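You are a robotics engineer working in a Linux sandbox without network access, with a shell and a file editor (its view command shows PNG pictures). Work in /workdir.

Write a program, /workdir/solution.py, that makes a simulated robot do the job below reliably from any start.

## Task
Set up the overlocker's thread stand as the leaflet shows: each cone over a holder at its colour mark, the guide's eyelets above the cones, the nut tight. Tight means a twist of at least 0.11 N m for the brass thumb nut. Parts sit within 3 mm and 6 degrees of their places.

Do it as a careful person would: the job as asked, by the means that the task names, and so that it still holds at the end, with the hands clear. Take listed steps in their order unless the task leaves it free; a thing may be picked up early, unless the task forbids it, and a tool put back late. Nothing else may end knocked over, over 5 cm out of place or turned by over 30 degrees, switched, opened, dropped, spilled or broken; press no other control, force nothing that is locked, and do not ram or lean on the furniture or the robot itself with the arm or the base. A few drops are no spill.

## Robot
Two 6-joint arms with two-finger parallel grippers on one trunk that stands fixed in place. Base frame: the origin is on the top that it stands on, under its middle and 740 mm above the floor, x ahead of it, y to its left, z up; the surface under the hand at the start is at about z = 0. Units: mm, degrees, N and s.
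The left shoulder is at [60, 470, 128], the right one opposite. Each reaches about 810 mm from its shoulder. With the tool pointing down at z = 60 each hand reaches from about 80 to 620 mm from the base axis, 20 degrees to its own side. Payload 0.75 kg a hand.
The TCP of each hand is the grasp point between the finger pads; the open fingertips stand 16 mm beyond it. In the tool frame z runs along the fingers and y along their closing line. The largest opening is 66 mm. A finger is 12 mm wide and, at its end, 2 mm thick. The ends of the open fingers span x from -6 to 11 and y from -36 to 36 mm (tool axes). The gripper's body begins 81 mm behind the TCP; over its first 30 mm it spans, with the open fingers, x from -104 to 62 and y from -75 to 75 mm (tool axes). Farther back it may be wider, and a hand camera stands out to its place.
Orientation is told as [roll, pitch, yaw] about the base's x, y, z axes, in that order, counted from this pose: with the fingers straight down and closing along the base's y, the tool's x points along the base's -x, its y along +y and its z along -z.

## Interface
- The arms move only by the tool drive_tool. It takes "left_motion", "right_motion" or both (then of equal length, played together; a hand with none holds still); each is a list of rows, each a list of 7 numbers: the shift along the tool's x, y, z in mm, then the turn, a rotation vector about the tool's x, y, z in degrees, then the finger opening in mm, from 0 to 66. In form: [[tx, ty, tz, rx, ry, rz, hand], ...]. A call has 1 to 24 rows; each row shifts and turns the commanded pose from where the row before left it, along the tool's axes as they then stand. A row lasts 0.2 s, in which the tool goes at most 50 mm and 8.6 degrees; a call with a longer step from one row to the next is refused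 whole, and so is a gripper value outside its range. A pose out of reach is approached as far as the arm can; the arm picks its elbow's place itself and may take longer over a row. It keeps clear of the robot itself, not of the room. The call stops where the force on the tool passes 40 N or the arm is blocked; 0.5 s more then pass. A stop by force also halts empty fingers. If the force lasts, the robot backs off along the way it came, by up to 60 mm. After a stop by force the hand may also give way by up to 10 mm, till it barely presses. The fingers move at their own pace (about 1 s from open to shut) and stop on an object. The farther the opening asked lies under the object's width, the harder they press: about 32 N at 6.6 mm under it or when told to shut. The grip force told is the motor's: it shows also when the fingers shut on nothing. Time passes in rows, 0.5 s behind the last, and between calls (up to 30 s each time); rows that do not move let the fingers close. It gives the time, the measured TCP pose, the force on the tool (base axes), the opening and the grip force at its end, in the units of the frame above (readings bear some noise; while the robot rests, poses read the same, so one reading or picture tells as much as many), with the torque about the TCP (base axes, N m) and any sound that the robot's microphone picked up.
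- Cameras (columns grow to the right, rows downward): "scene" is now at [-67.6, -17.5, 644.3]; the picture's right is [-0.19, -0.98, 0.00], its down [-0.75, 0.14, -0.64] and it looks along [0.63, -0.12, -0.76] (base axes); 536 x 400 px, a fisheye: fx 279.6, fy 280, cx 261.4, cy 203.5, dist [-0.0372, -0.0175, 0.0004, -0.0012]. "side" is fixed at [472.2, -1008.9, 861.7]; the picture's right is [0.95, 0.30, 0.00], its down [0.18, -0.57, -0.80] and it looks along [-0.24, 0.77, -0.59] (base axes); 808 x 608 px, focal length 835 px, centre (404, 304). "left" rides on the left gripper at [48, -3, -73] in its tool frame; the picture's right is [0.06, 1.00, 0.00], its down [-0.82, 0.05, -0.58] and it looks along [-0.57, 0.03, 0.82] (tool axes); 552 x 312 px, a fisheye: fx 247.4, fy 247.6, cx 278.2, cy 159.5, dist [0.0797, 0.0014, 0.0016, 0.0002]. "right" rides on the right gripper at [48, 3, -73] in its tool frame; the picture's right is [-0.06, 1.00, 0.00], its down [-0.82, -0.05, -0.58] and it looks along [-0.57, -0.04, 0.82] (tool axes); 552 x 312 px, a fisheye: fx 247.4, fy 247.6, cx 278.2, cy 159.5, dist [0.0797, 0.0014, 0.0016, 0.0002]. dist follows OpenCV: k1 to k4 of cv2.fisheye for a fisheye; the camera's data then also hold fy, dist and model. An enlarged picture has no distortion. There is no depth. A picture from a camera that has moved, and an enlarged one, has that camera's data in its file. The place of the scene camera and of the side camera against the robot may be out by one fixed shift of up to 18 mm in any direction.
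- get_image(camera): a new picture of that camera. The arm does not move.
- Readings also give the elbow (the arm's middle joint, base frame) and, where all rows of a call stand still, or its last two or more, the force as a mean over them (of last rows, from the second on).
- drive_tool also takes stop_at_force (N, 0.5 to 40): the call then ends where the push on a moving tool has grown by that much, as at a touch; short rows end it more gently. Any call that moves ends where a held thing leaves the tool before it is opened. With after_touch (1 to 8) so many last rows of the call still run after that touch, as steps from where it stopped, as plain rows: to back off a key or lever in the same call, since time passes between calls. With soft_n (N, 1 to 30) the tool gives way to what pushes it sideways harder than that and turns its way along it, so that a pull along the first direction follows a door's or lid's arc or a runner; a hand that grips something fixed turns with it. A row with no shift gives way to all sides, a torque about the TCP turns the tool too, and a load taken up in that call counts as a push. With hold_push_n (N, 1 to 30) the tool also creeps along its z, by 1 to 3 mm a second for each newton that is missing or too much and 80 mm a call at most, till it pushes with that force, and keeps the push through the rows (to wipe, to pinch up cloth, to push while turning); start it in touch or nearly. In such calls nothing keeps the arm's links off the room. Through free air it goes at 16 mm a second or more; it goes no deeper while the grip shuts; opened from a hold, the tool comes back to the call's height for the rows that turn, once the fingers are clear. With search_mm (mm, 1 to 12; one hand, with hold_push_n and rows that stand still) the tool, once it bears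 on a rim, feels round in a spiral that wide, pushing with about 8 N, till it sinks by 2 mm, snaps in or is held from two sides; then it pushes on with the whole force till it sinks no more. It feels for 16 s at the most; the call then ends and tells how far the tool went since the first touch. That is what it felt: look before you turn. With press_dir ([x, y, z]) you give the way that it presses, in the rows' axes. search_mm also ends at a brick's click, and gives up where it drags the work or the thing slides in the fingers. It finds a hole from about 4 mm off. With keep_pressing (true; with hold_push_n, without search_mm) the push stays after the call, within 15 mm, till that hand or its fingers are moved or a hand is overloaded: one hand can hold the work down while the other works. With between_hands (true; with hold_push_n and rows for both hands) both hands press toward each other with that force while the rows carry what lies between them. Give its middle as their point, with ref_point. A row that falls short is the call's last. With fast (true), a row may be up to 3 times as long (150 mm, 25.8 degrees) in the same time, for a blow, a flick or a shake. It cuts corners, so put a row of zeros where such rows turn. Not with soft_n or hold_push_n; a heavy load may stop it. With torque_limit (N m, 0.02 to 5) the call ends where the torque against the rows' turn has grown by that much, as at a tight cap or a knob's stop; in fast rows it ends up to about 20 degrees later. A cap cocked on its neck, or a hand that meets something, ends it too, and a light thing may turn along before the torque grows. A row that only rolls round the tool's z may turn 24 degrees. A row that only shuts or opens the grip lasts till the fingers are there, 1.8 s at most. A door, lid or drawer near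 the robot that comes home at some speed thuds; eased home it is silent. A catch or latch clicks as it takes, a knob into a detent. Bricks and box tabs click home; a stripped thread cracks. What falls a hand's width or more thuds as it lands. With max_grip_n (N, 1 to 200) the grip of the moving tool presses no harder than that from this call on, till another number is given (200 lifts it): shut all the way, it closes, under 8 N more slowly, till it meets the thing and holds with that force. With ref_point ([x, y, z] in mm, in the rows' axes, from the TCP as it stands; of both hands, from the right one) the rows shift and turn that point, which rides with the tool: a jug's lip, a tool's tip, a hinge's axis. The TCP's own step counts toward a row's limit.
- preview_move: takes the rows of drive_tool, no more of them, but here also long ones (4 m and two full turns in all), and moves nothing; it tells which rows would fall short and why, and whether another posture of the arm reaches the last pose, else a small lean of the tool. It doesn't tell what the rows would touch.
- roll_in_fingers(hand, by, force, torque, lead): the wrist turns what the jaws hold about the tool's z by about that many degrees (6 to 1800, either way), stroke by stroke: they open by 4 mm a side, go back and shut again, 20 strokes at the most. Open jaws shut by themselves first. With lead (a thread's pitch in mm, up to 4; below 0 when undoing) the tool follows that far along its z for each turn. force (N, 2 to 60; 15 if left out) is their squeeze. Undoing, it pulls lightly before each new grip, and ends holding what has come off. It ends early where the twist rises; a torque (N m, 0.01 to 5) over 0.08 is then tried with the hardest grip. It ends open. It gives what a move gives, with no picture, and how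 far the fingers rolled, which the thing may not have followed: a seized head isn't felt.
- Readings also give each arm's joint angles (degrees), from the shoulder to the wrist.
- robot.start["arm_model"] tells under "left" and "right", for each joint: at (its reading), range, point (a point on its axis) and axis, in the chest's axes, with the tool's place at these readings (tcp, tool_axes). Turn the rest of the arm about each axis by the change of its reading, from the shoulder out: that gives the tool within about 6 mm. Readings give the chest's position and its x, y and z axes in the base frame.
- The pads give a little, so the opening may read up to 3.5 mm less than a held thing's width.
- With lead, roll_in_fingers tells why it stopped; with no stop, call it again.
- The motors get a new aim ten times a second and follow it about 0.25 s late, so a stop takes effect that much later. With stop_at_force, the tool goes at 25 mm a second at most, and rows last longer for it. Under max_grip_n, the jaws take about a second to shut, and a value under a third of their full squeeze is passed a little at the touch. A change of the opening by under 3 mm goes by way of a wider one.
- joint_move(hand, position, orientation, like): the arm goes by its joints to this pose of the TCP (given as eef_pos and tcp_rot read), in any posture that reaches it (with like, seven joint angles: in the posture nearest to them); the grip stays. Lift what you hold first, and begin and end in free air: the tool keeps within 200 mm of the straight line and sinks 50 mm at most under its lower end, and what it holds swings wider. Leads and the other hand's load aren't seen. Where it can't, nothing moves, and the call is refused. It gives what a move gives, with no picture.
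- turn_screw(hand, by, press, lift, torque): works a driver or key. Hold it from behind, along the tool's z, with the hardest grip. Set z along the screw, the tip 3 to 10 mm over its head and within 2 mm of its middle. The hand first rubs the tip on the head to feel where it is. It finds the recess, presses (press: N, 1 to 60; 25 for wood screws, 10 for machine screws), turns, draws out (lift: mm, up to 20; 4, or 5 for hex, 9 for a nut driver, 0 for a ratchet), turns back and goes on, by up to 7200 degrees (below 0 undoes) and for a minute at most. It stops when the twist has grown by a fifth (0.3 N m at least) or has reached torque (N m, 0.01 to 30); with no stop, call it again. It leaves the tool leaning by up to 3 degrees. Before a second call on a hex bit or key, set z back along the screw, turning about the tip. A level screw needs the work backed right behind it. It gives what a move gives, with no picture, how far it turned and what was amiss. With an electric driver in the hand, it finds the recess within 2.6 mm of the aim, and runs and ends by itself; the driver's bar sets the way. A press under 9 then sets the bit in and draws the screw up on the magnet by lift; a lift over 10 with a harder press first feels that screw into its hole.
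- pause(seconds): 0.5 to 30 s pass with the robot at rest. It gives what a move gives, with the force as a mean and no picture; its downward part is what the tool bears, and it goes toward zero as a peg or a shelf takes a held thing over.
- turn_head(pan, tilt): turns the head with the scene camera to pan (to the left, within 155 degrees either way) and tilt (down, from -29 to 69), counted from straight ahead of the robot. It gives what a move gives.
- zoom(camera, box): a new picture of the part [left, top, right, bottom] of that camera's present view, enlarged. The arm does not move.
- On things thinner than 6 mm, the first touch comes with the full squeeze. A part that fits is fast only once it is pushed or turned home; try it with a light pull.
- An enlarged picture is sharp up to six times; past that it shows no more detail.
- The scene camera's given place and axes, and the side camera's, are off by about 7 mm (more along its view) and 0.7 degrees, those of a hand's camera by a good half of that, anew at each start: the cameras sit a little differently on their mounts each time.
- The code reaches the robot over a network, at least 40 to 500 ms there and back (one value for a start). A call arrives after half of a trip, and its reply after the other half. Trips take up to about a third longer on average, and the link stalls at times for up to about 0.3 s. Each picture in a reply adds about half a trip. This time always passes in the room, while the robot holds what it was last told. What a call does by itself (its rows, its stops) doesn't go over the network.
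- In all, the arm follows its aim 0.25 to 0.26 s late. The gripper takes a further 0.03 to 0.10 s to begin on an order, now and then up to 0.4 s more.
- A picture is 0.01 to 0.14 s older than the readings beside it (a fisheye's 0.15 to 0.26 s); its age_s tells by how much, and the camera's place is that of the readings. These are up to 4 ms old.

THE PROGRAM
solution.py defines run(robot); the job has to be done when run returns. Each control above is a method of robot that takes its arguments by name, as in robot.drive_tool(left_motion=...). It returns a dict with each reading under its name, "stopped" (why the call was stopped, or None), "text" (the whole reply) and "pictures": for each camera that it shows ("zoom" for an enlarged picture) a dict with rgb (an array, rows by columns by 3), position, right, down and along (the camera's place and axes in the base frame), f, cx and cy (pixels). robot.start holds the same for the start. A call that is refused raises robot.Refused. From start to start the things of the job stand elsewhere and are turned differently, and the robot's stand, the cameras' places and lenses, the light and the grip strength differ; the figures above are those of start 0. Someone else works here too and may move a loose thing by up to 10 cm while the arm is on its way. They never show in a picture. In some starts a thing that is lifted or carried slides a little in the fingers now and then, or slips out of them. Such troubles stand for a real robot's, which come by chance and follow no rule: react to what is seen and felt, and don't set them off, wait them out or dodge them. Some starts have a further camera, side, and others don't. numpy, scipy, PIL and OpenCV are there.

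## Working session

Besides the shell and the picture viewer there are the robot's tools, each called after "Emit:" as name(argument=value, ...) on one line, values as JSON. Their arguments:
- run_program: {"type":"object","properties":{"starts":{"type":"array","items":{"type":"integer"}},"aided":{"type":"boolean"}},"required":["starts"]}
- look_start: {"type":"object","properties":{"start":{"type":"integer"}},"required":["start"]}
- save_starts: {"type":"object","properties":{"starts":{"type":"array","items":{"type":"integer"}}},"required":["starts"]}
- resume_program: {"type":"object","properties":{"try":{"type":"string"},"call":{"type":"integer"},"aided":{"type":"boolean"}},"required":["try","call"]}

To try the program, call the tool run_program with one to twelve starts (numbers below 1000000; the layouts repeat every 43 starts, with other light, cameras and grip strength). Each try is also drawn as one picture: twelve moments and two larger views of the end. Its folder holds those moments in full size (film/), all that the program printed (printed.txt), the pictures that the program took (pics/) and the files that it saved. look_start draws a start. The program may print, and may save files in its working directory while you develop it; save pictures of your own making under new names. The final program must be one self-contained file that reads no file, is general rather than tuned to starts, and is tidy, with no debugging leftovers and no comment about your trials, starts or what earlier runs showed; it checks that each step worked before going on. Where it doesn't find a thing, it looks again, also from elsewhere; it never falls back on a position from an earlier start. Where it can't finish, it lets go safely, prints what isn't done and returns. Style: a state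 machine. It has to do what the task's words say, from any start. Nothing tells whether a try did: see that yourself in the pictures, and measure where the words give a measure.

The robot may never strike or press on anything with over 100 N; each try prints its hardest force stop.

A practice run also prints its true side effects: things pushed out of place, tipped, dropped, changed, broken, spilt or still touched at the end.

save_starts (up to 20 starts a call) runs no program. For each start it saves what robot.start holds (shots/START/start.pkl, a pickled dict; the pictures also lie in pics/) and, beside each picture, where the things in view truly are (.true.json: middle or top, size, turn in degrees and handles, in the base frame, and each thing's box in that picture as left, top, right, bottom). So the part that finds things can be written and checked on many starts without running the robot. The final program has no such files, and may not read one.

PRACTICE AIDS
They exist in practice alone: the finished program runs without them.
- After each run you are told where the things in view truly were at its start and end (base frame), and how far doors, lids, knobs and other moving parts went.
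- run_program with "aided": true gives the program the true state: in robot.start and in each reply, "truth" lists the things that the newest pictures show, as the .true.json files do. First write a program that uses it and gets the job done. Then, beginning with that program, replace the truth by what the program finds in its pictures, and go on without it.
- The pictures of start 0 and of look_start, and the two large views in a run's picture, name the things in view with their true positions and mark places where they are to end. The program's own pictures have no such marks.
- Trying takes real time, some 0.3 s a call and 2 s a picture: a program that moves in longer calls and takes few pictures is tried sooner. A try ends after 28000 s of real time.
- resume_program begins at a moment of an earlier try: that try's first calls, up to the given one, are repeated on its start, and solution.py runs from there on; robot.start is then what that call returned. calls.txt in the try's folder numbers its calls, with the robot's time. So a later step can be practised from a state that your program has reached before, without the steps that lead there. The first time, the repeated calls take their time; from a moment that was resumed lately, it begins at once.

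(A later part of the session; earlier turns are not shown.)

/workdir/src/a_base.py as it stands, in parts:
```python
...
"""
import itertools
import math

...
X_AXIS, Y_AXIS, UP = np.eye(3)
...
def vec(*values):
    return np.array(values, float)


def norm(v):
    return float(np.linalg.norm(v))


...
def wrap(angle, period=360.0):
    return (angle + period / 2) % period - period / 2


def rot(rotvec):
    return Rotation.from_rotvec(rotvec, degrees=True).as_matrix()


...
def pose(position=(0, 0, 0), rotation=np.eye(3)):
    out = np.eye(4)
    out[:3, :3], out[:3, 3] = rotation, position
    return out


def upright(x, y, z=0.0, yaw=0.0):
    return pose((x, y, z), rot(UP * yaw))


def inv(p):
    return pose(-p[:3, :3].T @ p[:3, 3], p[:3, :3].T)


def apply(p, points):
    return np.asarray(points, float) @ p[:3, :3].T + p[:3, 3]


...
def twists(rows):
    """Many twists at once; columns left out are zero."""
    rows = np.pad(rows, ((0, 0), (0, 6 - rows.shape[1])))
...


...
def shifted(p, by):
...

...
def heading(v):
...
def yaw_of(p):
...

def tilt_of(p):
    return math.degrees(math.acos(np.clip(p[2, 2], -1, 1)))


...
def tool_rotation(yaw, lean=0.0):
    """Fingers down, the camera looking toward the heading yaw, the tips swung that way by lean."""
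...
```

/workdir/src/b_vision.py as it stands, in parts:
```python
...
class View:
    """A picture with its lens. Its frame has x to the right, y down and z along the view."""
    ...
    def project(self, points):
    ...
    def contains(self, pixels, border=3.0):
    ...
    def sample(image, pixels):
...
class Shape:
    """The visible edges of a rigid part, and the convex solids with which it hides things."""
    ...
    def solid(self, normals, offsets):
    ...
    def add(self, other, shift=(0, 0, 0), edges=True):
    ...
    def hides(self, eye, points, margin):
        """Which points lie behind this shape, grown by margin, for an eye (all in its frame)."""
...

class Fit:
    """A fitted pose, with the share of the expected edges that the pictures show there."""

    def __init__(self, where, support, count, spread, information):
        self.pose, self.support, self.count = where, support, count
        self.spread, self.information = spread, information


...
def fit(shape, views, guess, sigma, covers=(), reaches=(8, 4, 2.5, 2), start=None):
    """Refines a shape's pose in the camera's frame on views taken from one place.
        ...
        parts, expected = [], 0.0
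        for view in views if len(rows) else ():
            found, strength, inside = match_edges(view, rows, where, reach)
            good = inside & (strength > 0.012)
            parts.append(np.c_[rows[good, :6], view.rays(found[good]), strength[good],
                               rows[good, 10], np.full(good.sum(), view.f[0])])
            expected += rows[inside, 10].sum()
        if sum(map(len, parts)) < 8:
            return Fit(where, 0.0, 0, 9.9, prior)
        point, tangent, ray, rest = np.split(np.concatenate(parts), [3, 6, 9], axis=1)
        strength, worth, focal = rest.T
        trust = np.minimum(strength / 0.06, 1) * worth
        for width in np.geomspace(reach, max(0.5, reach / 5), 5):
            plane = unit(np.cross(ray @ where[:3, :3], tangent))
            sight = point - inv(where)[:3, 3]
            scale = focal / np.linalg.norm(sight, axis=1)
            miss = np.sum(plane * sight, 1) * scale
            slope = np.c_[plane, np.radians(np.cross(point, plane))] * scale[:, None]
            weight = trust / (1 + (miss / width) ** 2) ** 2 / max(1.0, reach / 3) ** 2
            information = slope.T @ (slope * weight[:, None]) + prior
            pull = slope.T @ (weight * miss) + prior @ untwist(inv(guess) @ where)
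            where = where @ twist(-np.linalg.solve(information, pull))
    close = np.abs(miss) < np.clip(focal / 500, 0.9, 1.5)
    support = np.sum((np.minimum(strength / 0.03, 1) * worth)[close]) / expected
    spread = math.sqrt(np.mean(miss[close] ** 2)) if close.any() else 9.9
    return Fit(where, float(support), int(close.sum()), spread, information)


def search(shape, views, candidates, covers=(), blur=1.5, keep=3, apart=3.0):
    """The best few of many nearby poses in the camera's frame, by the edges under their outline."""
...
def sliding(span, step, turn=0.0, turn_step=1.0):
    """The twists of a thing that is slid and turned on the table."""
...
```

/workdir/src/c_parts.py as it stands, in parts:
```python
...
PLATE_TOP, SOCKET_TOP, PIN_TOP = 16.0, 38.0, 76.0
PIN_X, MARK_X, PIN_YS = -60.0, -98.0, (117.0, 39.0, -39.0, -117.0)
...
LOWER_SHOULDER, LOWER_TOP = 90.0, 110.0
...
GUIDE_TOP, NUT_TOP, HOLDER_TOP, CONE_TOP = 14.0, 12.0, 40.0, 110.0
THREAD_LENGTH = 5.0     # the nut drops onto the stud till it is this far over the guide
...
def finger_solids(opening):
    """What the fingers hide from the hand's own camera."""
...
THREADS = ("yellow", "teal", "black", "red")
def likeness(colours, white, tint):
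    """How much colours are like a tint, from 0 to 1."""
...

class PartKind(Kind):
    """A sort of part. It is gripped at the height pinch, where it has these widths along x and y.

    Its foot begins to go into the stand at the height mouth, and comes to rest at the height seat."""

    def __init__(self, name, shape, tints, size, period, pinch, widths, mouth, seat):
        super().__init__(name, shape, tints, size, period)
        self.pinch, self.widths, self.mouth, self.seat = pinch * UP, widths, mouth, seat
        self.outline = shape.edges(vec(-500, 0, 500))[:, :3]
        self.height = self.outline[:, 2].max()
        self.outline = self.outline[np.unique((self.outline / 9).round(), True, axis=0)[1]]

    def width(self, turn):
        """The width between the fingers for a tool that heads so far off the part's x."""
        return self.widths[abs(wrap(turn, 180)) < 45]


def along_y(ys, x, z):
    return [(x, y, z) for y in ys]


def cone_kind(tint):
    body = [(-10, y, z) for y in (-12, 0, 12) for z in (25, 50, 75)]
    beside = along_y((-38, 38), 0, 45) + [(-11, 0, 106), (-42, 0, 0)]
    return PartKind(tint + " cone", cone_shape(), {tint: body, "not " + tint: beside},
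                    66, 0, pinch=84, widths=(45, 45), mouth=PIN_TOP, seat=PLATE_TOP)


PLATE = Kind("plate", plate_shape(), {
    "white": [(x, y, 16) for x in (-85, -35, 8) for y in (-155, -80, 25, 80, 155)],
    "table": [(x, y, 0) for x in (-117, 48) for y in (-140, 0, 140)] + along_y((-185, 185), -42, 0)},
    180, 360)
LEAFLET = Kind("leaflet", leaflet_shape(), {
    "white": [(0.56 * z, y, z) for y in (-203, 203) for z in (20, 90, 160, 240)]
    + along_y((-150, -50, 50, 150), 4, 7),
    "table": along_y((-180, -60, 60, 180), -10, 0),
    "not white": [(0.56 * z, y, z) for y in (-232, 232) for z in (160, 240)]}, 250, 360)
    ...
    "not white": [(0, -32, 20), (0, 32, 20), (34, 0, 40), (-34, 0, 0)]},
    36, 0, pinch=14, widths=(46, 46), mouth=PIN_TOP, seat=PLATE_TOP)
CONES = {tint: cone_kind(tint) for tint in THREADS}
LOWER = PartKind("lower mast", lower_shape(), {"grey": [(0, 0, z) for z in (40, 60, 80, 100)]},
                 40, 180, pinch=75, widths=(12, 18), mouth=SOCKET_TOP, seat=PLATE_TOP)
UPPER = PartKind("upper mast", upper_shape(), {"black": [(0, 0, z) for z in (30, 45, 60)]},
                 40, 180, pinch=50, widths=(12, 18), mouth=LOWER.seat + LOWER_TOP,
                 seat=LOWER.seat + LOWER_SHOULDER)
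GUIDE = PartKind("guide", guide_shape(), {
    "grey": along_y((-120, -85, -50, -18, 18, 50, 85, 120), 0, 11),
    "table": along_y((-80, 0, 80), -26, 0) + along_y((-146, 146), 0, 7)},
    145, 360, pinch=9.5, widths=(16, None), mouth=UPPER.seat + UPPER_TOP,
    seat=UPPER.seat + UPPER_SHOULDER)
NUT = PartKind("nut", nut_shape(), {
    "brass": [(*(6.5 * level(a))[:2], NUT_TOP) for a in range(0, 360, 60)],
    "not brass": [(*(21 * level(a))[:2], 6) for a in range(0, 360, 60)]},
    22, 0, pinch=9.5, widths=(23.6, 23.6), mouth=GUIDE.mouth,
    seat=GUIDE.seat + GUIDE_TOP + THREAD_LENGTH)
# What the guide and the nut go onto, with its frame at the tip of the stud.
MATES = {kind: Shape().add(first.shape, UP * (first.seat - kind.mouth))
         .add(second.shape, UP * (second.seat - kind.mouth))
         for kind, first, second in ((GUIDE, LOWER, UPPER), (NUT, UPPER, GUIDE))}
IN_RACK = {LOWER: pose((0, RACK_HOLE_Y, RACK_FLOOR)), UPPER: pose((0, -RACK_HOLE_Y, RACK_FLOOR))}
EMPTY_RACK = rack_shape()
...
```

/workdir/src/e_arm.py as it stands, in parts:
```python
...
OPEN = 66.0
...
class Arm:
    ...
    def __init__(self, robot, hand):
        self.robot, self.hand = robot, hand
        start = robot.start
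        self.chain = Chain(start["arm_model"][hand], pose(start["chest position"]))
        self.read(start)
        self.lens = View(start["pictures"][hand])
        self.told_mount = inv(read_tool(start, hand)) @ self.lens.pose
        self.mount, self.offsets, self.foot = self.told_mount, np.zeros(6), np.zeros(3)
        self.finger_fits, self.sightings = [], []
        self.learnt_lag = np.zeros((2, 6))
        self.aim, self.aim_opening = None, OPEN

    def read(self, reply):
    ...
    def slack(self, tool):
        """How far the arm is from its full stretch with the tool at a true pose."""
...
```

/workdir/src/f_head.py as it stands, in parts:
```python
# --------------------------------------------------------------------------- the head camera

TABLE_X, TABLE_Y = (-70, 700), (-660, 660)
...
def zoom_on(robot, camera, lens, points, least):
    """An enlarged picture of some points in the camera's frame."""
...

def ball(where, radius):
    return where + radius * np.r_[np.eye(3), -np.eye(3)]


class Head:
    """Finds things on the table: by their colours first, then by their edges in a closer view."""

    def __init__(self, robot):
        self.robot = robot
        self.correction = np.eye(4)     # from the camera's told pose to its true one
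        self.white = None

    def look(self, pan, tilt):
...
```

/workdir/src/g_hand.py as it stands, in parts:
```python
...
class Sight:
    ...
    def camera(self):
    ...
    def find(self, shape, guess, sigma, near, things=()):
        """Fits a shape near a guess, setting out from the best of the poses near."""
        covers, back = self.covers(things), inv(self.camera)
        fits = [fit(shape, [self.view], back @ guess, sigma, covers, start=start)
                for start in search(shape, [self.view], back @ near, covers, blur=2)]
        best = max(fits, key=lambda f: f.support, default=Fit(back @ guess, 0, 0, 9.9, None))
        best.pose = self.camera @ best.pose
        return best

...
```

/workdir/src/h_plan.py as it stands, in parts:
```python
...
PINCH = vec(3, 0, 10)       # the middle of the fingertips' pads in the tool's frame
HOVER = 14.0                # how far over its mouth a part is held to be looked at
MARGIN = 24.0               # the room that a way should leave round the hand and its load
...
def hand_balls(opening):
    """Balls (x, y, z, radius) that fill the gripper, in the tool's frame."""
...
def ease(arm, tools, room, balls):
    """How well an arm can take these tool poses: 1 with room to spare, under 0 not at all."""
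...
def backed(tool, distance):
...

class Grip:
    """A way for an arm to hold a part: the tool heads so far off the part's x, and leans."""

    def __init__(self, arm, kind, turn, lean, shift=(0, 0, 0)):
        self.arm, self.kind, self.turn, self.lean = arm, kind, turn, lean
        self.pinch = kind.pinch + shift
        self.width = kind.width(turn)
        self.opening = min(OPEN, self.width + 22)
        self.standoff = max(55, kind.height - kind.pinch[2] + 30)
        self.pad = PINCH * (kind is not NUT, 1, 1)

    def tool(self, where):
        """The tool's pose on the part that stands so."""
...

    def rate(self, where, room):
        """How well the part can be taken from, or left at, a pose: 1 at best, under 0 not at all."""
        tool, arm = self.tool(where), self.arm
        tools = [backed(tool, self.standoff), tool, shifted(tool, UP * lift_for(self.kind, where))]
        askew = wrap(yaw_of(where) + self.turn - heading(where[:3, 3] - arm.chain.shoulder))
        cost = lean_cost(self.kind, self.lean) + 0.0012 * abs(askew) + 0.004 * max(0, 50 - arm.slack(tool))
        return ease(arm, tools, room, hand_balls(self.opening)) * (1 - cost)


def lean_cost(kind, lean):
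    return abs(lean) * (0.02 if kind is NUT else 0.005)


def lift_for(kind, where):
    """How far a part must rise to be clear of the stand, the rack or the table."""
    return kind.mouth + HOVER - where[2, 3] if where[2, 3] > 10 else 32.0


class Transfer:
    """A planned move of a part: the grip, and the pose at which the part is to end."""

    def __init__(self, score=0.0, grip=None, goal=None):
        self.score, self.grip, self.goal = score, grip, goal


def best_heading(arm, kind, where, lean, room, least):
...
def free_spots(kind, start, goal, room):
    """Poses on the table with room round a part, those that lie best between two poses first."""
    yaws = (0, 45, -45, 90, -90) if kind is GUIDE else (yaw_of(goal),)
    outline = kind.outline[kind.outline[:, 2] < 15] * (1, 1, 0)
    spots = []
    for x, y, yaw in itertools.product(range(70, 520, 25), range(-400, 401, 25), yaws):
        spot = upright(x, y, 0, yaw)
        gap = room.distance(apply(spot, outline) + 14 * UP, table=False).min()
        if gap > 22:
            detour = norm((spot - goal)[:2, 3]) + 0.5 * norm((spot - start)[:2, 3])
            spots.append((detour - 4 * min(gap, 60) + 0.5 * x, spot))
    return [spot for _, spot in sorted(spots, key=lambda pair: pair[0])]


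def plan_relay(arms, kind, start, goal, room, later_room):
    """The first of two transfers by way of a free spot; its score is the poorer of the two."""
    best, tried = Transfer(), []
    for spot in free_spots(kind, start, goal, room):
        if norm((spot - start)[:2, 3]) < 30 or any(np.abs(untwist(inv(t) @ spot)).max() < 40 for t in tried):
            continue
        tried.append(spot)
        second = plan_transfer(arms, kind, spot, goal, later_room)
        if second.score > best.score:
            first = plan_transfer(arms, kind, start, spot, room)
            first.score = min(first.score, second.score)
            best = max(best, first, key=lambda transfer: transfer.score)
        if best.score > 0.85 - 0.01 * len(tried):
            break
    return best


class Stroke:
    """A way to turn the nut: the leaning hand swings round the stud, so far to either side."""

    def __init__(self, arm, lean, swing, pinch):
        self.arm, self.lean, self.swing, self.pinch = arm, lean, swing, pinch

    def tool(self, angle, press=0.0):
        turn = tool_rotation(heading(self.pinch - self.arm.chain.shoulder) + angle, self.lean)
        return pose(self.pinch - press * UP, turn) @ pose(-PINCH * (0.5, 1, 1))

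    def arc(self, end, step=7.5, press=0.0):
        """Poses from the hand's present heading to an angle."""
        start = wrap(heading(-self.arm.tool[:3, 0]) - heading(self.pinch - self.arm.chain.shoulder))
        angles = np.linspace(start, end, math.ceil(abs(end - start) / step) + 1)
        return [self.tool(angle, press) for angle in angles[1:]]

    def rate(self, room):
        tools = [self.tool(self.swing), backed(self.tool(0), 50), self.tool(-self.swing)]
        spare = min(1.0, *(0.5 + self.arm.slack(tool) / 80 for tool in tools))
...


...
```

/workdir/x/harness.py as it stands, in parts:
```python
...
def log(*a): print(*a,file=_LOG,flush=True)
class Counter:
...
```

```bash
cd /workdir && python3 - <<'E'
def sub(p,a,b):
    s=open(p).read(); assert s.count(a)>=1,(p,a); open(p,'w').write(s.replace(a,b,1))
b='src/b_vision.py'
sub(b,'''class Fit:
''','''class Posed(Shape):
    """A shape at a pose in another frame."""

    def __init__(self, shape, at):
        super().__init__()
        self.shape, self.at = shape, at
        for normals, offsets in shape.solids:
            normals = normals @ at[:3, :3].T
            self.solid(normals, offsets + normals @ at[:3, 3])

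    def edges(self, eye):
        rows, turn = self.shape.edges(apply(inv(self.at), eye)), self.at[:3, :3].T
        return np.c_[apply(self.at, rows[:, :3]), rows[:, 3:6] @ turn, rows[:, 6:9] @ turn, rows[:, 9:]]


class Fit:
''')
c='src/c_parts.py'
s=open(c).read()
i,j=s.index('class PartKind(Kind):'),s.index('def along_y')
s=s[:i]+'''class PartKind(Kind):
    """A sort of part. It is gripped at the point pinch, where it has these widths along x and y.

    Its foot begins to go into the stand at the height mouth, and comes to rest at the height seat."""

    def __init__(self, name, shape, tints, size, period, pinch, widths, mouth=0.0, seat=0.0):
        super().__init__(name, shape, tints, size, period)
        self.pinch, self.widths, self.mouth, self.seat = vec(*pinch), widths, mouth, seat
        points = shape.edges(vec(-500, 0, 500))[:, :3]
        self.height = points[:, 2].max()
        self.outline = points[np.unique((points / 9).round(), True, axis=0)[1]]
        self.fallen = []            # the sorts that it makes when it lies on its side
        self.rest = np.eye(4)       # for those, the pose of the part's own frame

    def width(self, turn):
        """The width between the fingers for a tool that heads so far off the part's x."""
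        return self.widths[abs(wrap(turn, 180)) < 45]

    def may_lie(self, slope=0.0, rolls=(0,)):
        """Adds the ways it lies when fallen: its top toward x, sloping down, rolled about its axis."""
        for roll in rolls:
            rest = pose(rotation=rot(Y_AXIS * (90 + slope))) @ upright(0, 0, -self.height / 2, roll)
            rest[2, 3] -= Posed(self.shape, rest).edges(500 * UP)[:, 2].min()
            tint, width, pinch = next(iter(self.tints)), self.width(roll), apply(rest, self.pinch)
            xs = self.height * np.linspace(-0.35, 0.2, 5)
            beside = [(x, side * (0.7 * width + 9), pinch[2]) for x in xs for side in (1, -1)]
            tints = {tint: [(x, 0, 1.3 * pinch[2]) for x in xs], "not " + tint: beside}
            lying = PartKind(self.name, Posed(self.shape, rest), tints, self.size, 360,
                             (pinch[0], 0, max(pinch[2], 9.5)), (None, width))
            lying.rest = rest
            self.fallen.append(lying)
        return self


'''+s[j:]
s=s.replace("66, 0, pinch=84, widths=(45, 45), mouth=PIN_TOP, seat=PLATE_TOP)","66, 0, pinch=84 * UP, widths=(45, 45), mouth=PIN_TOP, seat=PLATE_TOP).may_lie(5.2)")
s=s.replace("36, 0, pinch=14, widths=(46, 46), mouth=PIN_TOP, seat=PLATE_TOP)","36, 0, pinch=14 * UP, widths=(46, 46), mouth=PIN_TOP, seat=PLATE_TOP).may_lie(9)")
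s=s.replace("40, 180, pinch=75, widths=(12, 18), mouth=SOCKET_TOP, seat=PLATE_TOP)","40, 180, pinch=75 * UP, widths=(12, 18), mouth=SOCKET_TOP,\n                 seat=PLATE_TOP).may_lie(rolls=(0, 90))")
s=s.replace("pinch=50,","pinch=50 * UP,").replace("seat=LOWER.seat + LOWER_SHOULDER)","seat=LOWER.seat + LOWER_SHOULDER).may_lie(rolls=(0, 90))")
s=s.replace("pinch=9.5,","pinch=9.5 * UP,").replace("seat=GUIDE.seat + GUIDE_TOP + THREAD_LENGTH)","seat=GUIDE.seat + GUIDE_TOP + THREAD_LENGTH).may_lie()")
s=s.replace('''# What the guide and the nut go onto, with its frame at the tip of the stud.
MATES = {kind: Shape().add(first.shape, UP * (first.seat - kind.mouth))
         .add(second.shape, UP * (second.seat - kind.mouth))
         for kind, first, second in ((GUIDE, LOWER, UPPER), (NUT, UPPER, GUIDE))}
''','''# What the guide and the nut go onto, with its frame at the tip of the stud.
MATES = {kind: Shape().add(first.shape, UP * (first.seat - kind.mouth))
         .add(second.shape, UP * (second.seat - kind.mouth))
         for kind, first, second in ((GUIDE, LOWER, UPPER), (NUT, UPPER, GUIDE))}
''')
open(c,'w').write(s)

f='src/f_head.py'
s=open(f).read()
s=s[:s.index('class Head:')]+'''class Eye:
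    """Finds things in a camera's view: by their colours first, then by their edges, enlarged."""

    def __init__(self, robot, name):
        self.robot, self.name = robot, name
        self.view = self.soft = self.camera = self.white = None
        self.maps, self.blinds = {}, []     # blinds: what rides along and hides a part of the view

    def take_picture(self):
        self.view = View(self.robot.get_image(camera=self.name)["pictures"][self.name])
        self.soft, self.maps = cv2.GaussianBlur(self.view.rgb, (0, 0), 0.6), {}

    def pixels(self, points):
        return self.view.project(apply(inv(self.camera), points))

    def colours(self, points):
        return View.sample(self.soft, self.pixels(points)[None])[0]

    def table_colour(self):
        points = np.mgrid[100:550:10, -400:400:10, 0:1].reshape(3, -1).T
        return np.median(self.colours(points[self.view.contains(self.pixels(points))]), 0)

    def tint_map(self, tint):
        if tint.startswith("not "):
            return 1 - self.tint_map(tint[4:])
        if tint not in self.maps:
            self.maps[tint] = likeness(self.soft, self.white, tint).astype(np.float32)
        return self.maps[tint]

    def scores(self, kind, places, yaws):
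        """How well the picture's colours agree with the thing standing at each place."""
        score = np.ones(len(places))
        cos, sin = np.cos(np.radians(yaws))[:, None], np.sin(np.radians(yaws))[:, None]
        for tint, (x, y, z) in ((tint, points.T) for tint, points in kind.tints.items()):
            hopeful = np.flatnonzero(score > 0.12)
            for i in np.array_split(hopeful, 1 + len(hopeful) // 30000) if len(hopeful) else ():
                turned_x, turned_y = cos[i] * x - sin[i] * y, sin[i] * x + cos[i] * y
                points = np.stack([turned_x, turned_y, 0 * cos[i] + z], -1) + places[i, None]
                score[i] *= View.sample(self.tint_map(tint), self.pixels(points)).mean(1)
        return score

    def proposals(self, kind, ground, count):
        """The likeliest poses of a thing; ground takes places to those where a thing can stand."""
        step = 3 if kind.size < 30 else 5 if kind.size < 100 else 7
        places = np.mgrid[slice(*TABLE_X, step), slice(*TABLE_Y, step), 0:1].reshape(3, -1).T
        places = ground(places.astype(float))
        tint, points = next(iter(kind.tints.items()))
        pixels = self.pixels(places + points.mean(0) * (kind.period > 0, 1, 1))
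        nearby = cv2.dilate(self.tint_map(tint), np.ones((5, 5), np.uint8))
        likely = np.concatenate([View.sample(nearby, some[None])[0] for some in np.array_split(pixels, 6)])
        places = places[(likely > 0.25) & self.view.contains(pixels, 0)]
        if not len(places):
            return []
        sight = places - self.camera[:3, 3]
        turns = [np.degrees(np.arctan2(sight[:, 1], sight[:, 0]))]
        if kind.period:
            span, step = 24 if kind in (PLATE, LEAFLET) else kind.period / 2, 4 if kind.size > 100 else 10
            turns = [np.full(len(places), yaw) for yaw in np.arange(-span, span, step)]
        scores = np.array([self.scores(kind, places, yaws) for yaws in turns])
        yaws, scores = np.array(turns)[scores.argmax(0), np.arange(len(places))], scores.max(0)
        found = []
        while len(found) < count and scores.max() > 0.1:
            best = scores.argmax()
            found.append(upright(*places[best], yaws[best]))
            scores[np.linalg.norm(places - places[best], axis=1) < 0.7 * kind.size] = 0
        return found

    def examine(self, kind, guess, covers=(), sigma=(15, 15, 1, 0.2, 0.2, 8)):
        """Fits a thing's edges near a guess, in an enlarged picture."""
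        back, lying = inv(self.camera), isinstance(kind.shape, Posed)
        corners = apply(guess, kind.shape.edges(apply(inv(guess), self.camera[:3, 3]))[:, :3])
        views = [zoom_on(self.robot, self.name, self.view, apply(back, grown(corners, 20)), 80)]
        covers = [(shape, back @ at) for shape, at in covers] + self.blinds
        offsets = twists(sliding(26, 2, 15, 3) if lying else sliding(15, 1.5, 6 * bool(kind.period), 1.5))
        fits = [Fit(back @ guess)]
        for turn in (0, 180) if lying or kind is GUIDE else (0,):
            middle = back @ guess @ upright(0, 0, 0, turn)
            fits += [fit(kind.shape, views, middle, sigma, covers, start=start)
                     for start in search(kind.shape, views, middle @ offsets, covers, blur=2, keep=2)]
        best = max(fits, key=lambda f: f.support * (f.count > 20))
        best.pose = self.camera @ best.pose
        return best

    def find(self, kind, count, ground, covers):
        """Up to so many things of a kind, as pairs of their support and their pose."""
        found = []
        for guess in self.proposals(kind, ground, count + 4):
            seen = self.examine(kind, guess, covers)
            if seen.support > 0.6 and all(apart(seen.pose, other) > 20 for _, other in found):
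                found.append((seen.support, upright(*seen.pose[:2, 3], guess[2, 3], yaw_of(seen.pose))))
            if sum(support > 0.75 for support, _ in found) == count:
                break
        return sorted(found, key=lambda pair: -pair[0])[:count]

    def misses(self, kind, where, covers):
        """Whether a thing that should be in plain view is not there."""
        points = apply(where, next(iter(kind.tints.values())))
        hidden = ~self.view.contains(self.pixels(points))
        for shape, at in covers:
            hidden |= shape.hides(apply(inv(at), self.camera[:3, 3]), apply(inv(at), points), 2.0)
        yaw = yaw_of(where) if kind.period else heading(where[:3, 3] - self.camera[:3, 3])
        if hidden.mean() > 0.3 or self.scores(kind, where[None, :3, 3], vec(yaw))[0] > 0.25:
            return False
        seen = self.examine(kind, where, covers)
        return seen.support < 0.55 or apart(seen.pose, where) > 7


class Head(Eye):
    def __init__(self, robot):
        super().__init__(robot, "scene")
        self.correction = np.eye(4)     # from the camera's told pose to its true one
        self.table = None               # the table's colour against the plate's

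    def look(self, pan, tilt):
        self.robot.turn_head(pan=pan, tilt=tilt)
        self.take_picture()
        self.camera = self.view.pose @ self.correction

    def find_plate(self):
        """The stand's pose, or None. The plate also gives the white and the camera's true tilt."""
        table = self.colours(np.mgrid[100:450:10, -300:300:10, 0:1].reshape(3, -1).T)
        self.white = np.median(table[table.sum(1) > np.percentile(table.sum(1), 90)], 0)
        for guess in self.proposals(PLATE, lambda places: places[places[:, 0] > 80], 3):
            seen = self.examine(PLATE, guess, sigma=(20, 20, 12, 1, 1, 8))
            if seen.support > 0.7:
                stand = upright(*seen.pose[:2, 3], 0, yaw_of(seen.pose))
                self.camera = stand @ inv(seen.pose) @ self.camera
                self.correction = inv(self.view.pose) @ self.camera
                self.white = np.median(self.colours(apply(stand, PLATE.tints["white"])), 0)
                self.table, self.maps = self.table_colour() / self.white, {}
                return stand
        return None

    def marks(self, stand):
        """The colour of the mark at each pin, from the robot's left to its right."""
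        spots = [apply(stand, along_y((y - 10, y, y + 10), MARK_X, PLATE_TOP)) for y in PIN_YS]
        seen = [np.median(self.colours(points), 0) for points in spots]
        return max(itertools.permutations(THREADS),
                   key=lambda order: sum(np.log(likeness(colour, self.white, tint) + 1e-12)
                                         for colour, tint in zip(seen, order)))


class HandEye(Eye):
    """A hand's camera as it stands now. It takes its white from the table's colour."""

    def __init__(self, arm, head):
        super().__init__(arm.robot, arm.hand)
        arm.read(self.robot.pause(seconds=0.5))
        self.take_picture()
        self.camera = arm.tool @ arm.mount
        self.white = self.table_colour() / head.table
        self.blinds = [(finger_solids(arm.opening), inv(arm.mount))]


'''
s=s.replace('''def ball(where, radius):
    return where + radius * np.r_[np.eye(3), -np.eye(3)]
''','''def grown(points, margin):
    """Points that lie round the given ones by a margin."""
    return (np.reshape(points, (-1, 1, 3)) + margin * np.r_[np.eye(3), -np.eye(3)]).reshape(-1, 3)
''').replace("# --------------------------------------------------------------------------- the head camera","# ---------------------------------------------------------------------------- finding things")
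open(f,'w').write(s)
sub(b,"def __init__(self, where, support, count, spread, information):\n        self.pose, self.support, self.count = where, support, count\n        self.spread, self.information = spread, information",
 "def __init__(self, where, support=0.0, count=0, information=None):\n        self.pose, self.support, self.count, self.information = where, support, count, information")
sub(b,"return Fit(where, 0.0, 0, 9.9, prior)","return Fit(where)")
sub(b,"    spread = math.sqrt(np.mean(miss[close] ** 2)) if close.any() else 9.9\n","")
sub(b,"int(close.sum()), spread, information)","int(close.sum()), information)")
sub('src/g_hand.py',"default=Fit(back @ guess, 0, 0, 9.9, None))","default=Fit(back @ guess))")
sub('src/a_base.py','''def tilt_of(p):
    return math.degrees(math.acos(np.clip(p[2, 2], -1, 1)))
''','''def apart(p, q):
    """The horizontal distance between two poses."""
    return norm((p - q)[:2, 3])
''')
sub('src/a_base.py',"import itertools\n","import collections\nimport itertools\n")
sub('src/e_arm.py',"        self.aim, self.aim_opening = None, OPEN\n","        self.aim, self.aim_opening = self.q, OPEN\n        self.failures = collections.Counter()   # by the kind of part and the lean of the grip\n")
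h='src/h_plan.py'
s=open(h).read()
i,j=s.index('class Grip:'),s.index('class Transfer:')
s=s[:i]+'''class Grip:
    """A way for an arm to hold a part: the tool heads so far off the part's x, and leans."""

    def __init__(self, arm, kind, turn, lean, shift=(0, 0, 0)):
        self.arm, self.kind, self.turn, self.lean = arm, kind, turn, lean
        self.pinch, self.pad = kind.pinch + shift, NUT_PINCH if kind is NUT else PINCH
        self.width = kind.width(turn)
        self.opening = min(OPEN, self.width + 22)
        self.standoff = max(55, kind.height - kind.pinch[2] + 30)

    def tool(self, where):
        """The tool's pose on the part that stands so."""
        return where @ pose(self.pinch, tool_rotation(self.turn, self.lean)) @ pose(-self.pad)

    def rate(self, where, room):
        """How well the part can be taken from, or left at, a pose: 1 at best, under 0 not at all."""
        tool, arm = self.tool(where), self.arm
        tools = [backed(tool, self.standoff), tool, shifted(tool, UP * lift_for(self.kind, where))]
        askew = wrap(heading(tool[:3, 1]) - 90 - heading(tool[:3, 3] - arm.chain.shoulder))
        cost = lean_cost(self.kind, self.lean) + 0.0012 * abs(askew)
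        cost += 0.004 * np.clip(50 - arm.slack(tool), 0, 50)
        return ease(arm, tools, room, hand_balls(self.opening)) * (1 - cost) * trust_in(self)


def lean_cost(kind, lean):
    return abs(lean) * (0.02 if kind is NUT else 0.005)


def trust_in(grip):
    """Less than 1 for a grip that has failed more than once."""
    return 0.7 ** max(0, grip.arm.failures[grip.kind, grip.lean] - 1)


def lift_for(kind, where):
    """How far a part must rise to be clear of its seat, the rack or the table."""
    in_seat = kind.seat > 0 and kind.seat - 4 < where[2, 3] < kind.mouth + 4
    return kind.mouth + HOVER - where[2, 3] if in_seat else 32.0


'''+s[j:]
s=s.replace("HOVER = 14.0 ","NUT_PINCH = vec(1.5, 0, 10)\nHOVER = 14.0 ").replace("pose(-PINCH * (0.5, 1, 1))","pose(-NUT_PINCH)")
s=s.replace('''    def __init__(self, arm, lean, swing, pinch):
        self.arm, self.lean, self.swing, self.pinch = arm, lean, swing, pinch
''','''    def __init__(self, arm, lean, swing, pinch):
        self.arm, self.kind, self.lean, self.swing, self.pinch = arm, NUT, lean, swing, pinch
''').replace("        return max(0, ease(self.arm, tools, room, hand_balls(40))) * spare * (self.swing + 40 - 0.3 * self.lean)","        worth = (self.swing + 40 - 0.3 * self.lean) * spare * trust_in(self)\n        return max(0, ease(self.arm, tools, room, hand_balls(40))) * worth")
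s=s.replace('''class Stroke:''','''def plan_raise(arms, kind, lying, start, goal, room):
    """The best way to stand a fallen part up on a free spot."""
    grips = [Grip(arm, lying, turn, lean * (1 if turn else -1))
             for arm in arms for turn in (0, 180) for lean in (20, 28, 35, 42, 48)]
    grips = sorted(((grip.rate(start, room), grip) for grip in grips), key=lambda pair: -pair[0])
    best = Transfer()
    for spot in free_spots(kind, start, goal, room)[:120:5]:
        for score, grip in grips:
            bearing = heading(spot[:3, 3] - grip.arm.chain.shoulder)
            for askew in (0, 45, -45, 90, -90) if score > best.score + 0.03 else ():
                across = heading(grip.tool(inv(lying.rest))[:3, 1]) - 90
                end = upright(*spot[:3, 3], bearing + askew - across)
                both = min(score, grip.rate(end @ inv(lying.rest), room))
                if both > best.score + 0.03:
                    best = Transfer(both, grip, end)
    return best


class Stroke:''')
s=s.replace("norm((spot - goal)[:2, 3]) + 0.5 * norm((spot - start)[:2, 3])","apart(spot, goal) + 0.5 * apart(spot, start)").replace("if norm((spot - start)[:2, 3]) < 30","if apart(spot, start) < 30")
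open(h,'w').write(s)
E
grep -n "tilt_of\|ball(" src/*.py | head
```

```text
src/i_job.py:114:        sight = Sight(arm, apply(stud, np.r_[ball(np.zeros(3), 25), ball(-45 * UP, 45)]))
src/i_job.py:144:        sight = Sight(arm, np.concatenate([apply(guess, kind.outline) + d for d in ball(np.zeros(3), slack + 4)]))
src/i_job.py:296:        sight = Sight(arm, np.concatenate([apply(guess, kind.outline) + d for d in ball(np.zeros(3), 6)]))
src/i_job.py:436:        seen = Sight(arm, apply(down, ball(8 * UP, 22))).find(NUT.shape, down, (0.3, 0.3, 4, 0.3, 0.3, 1), near)
```

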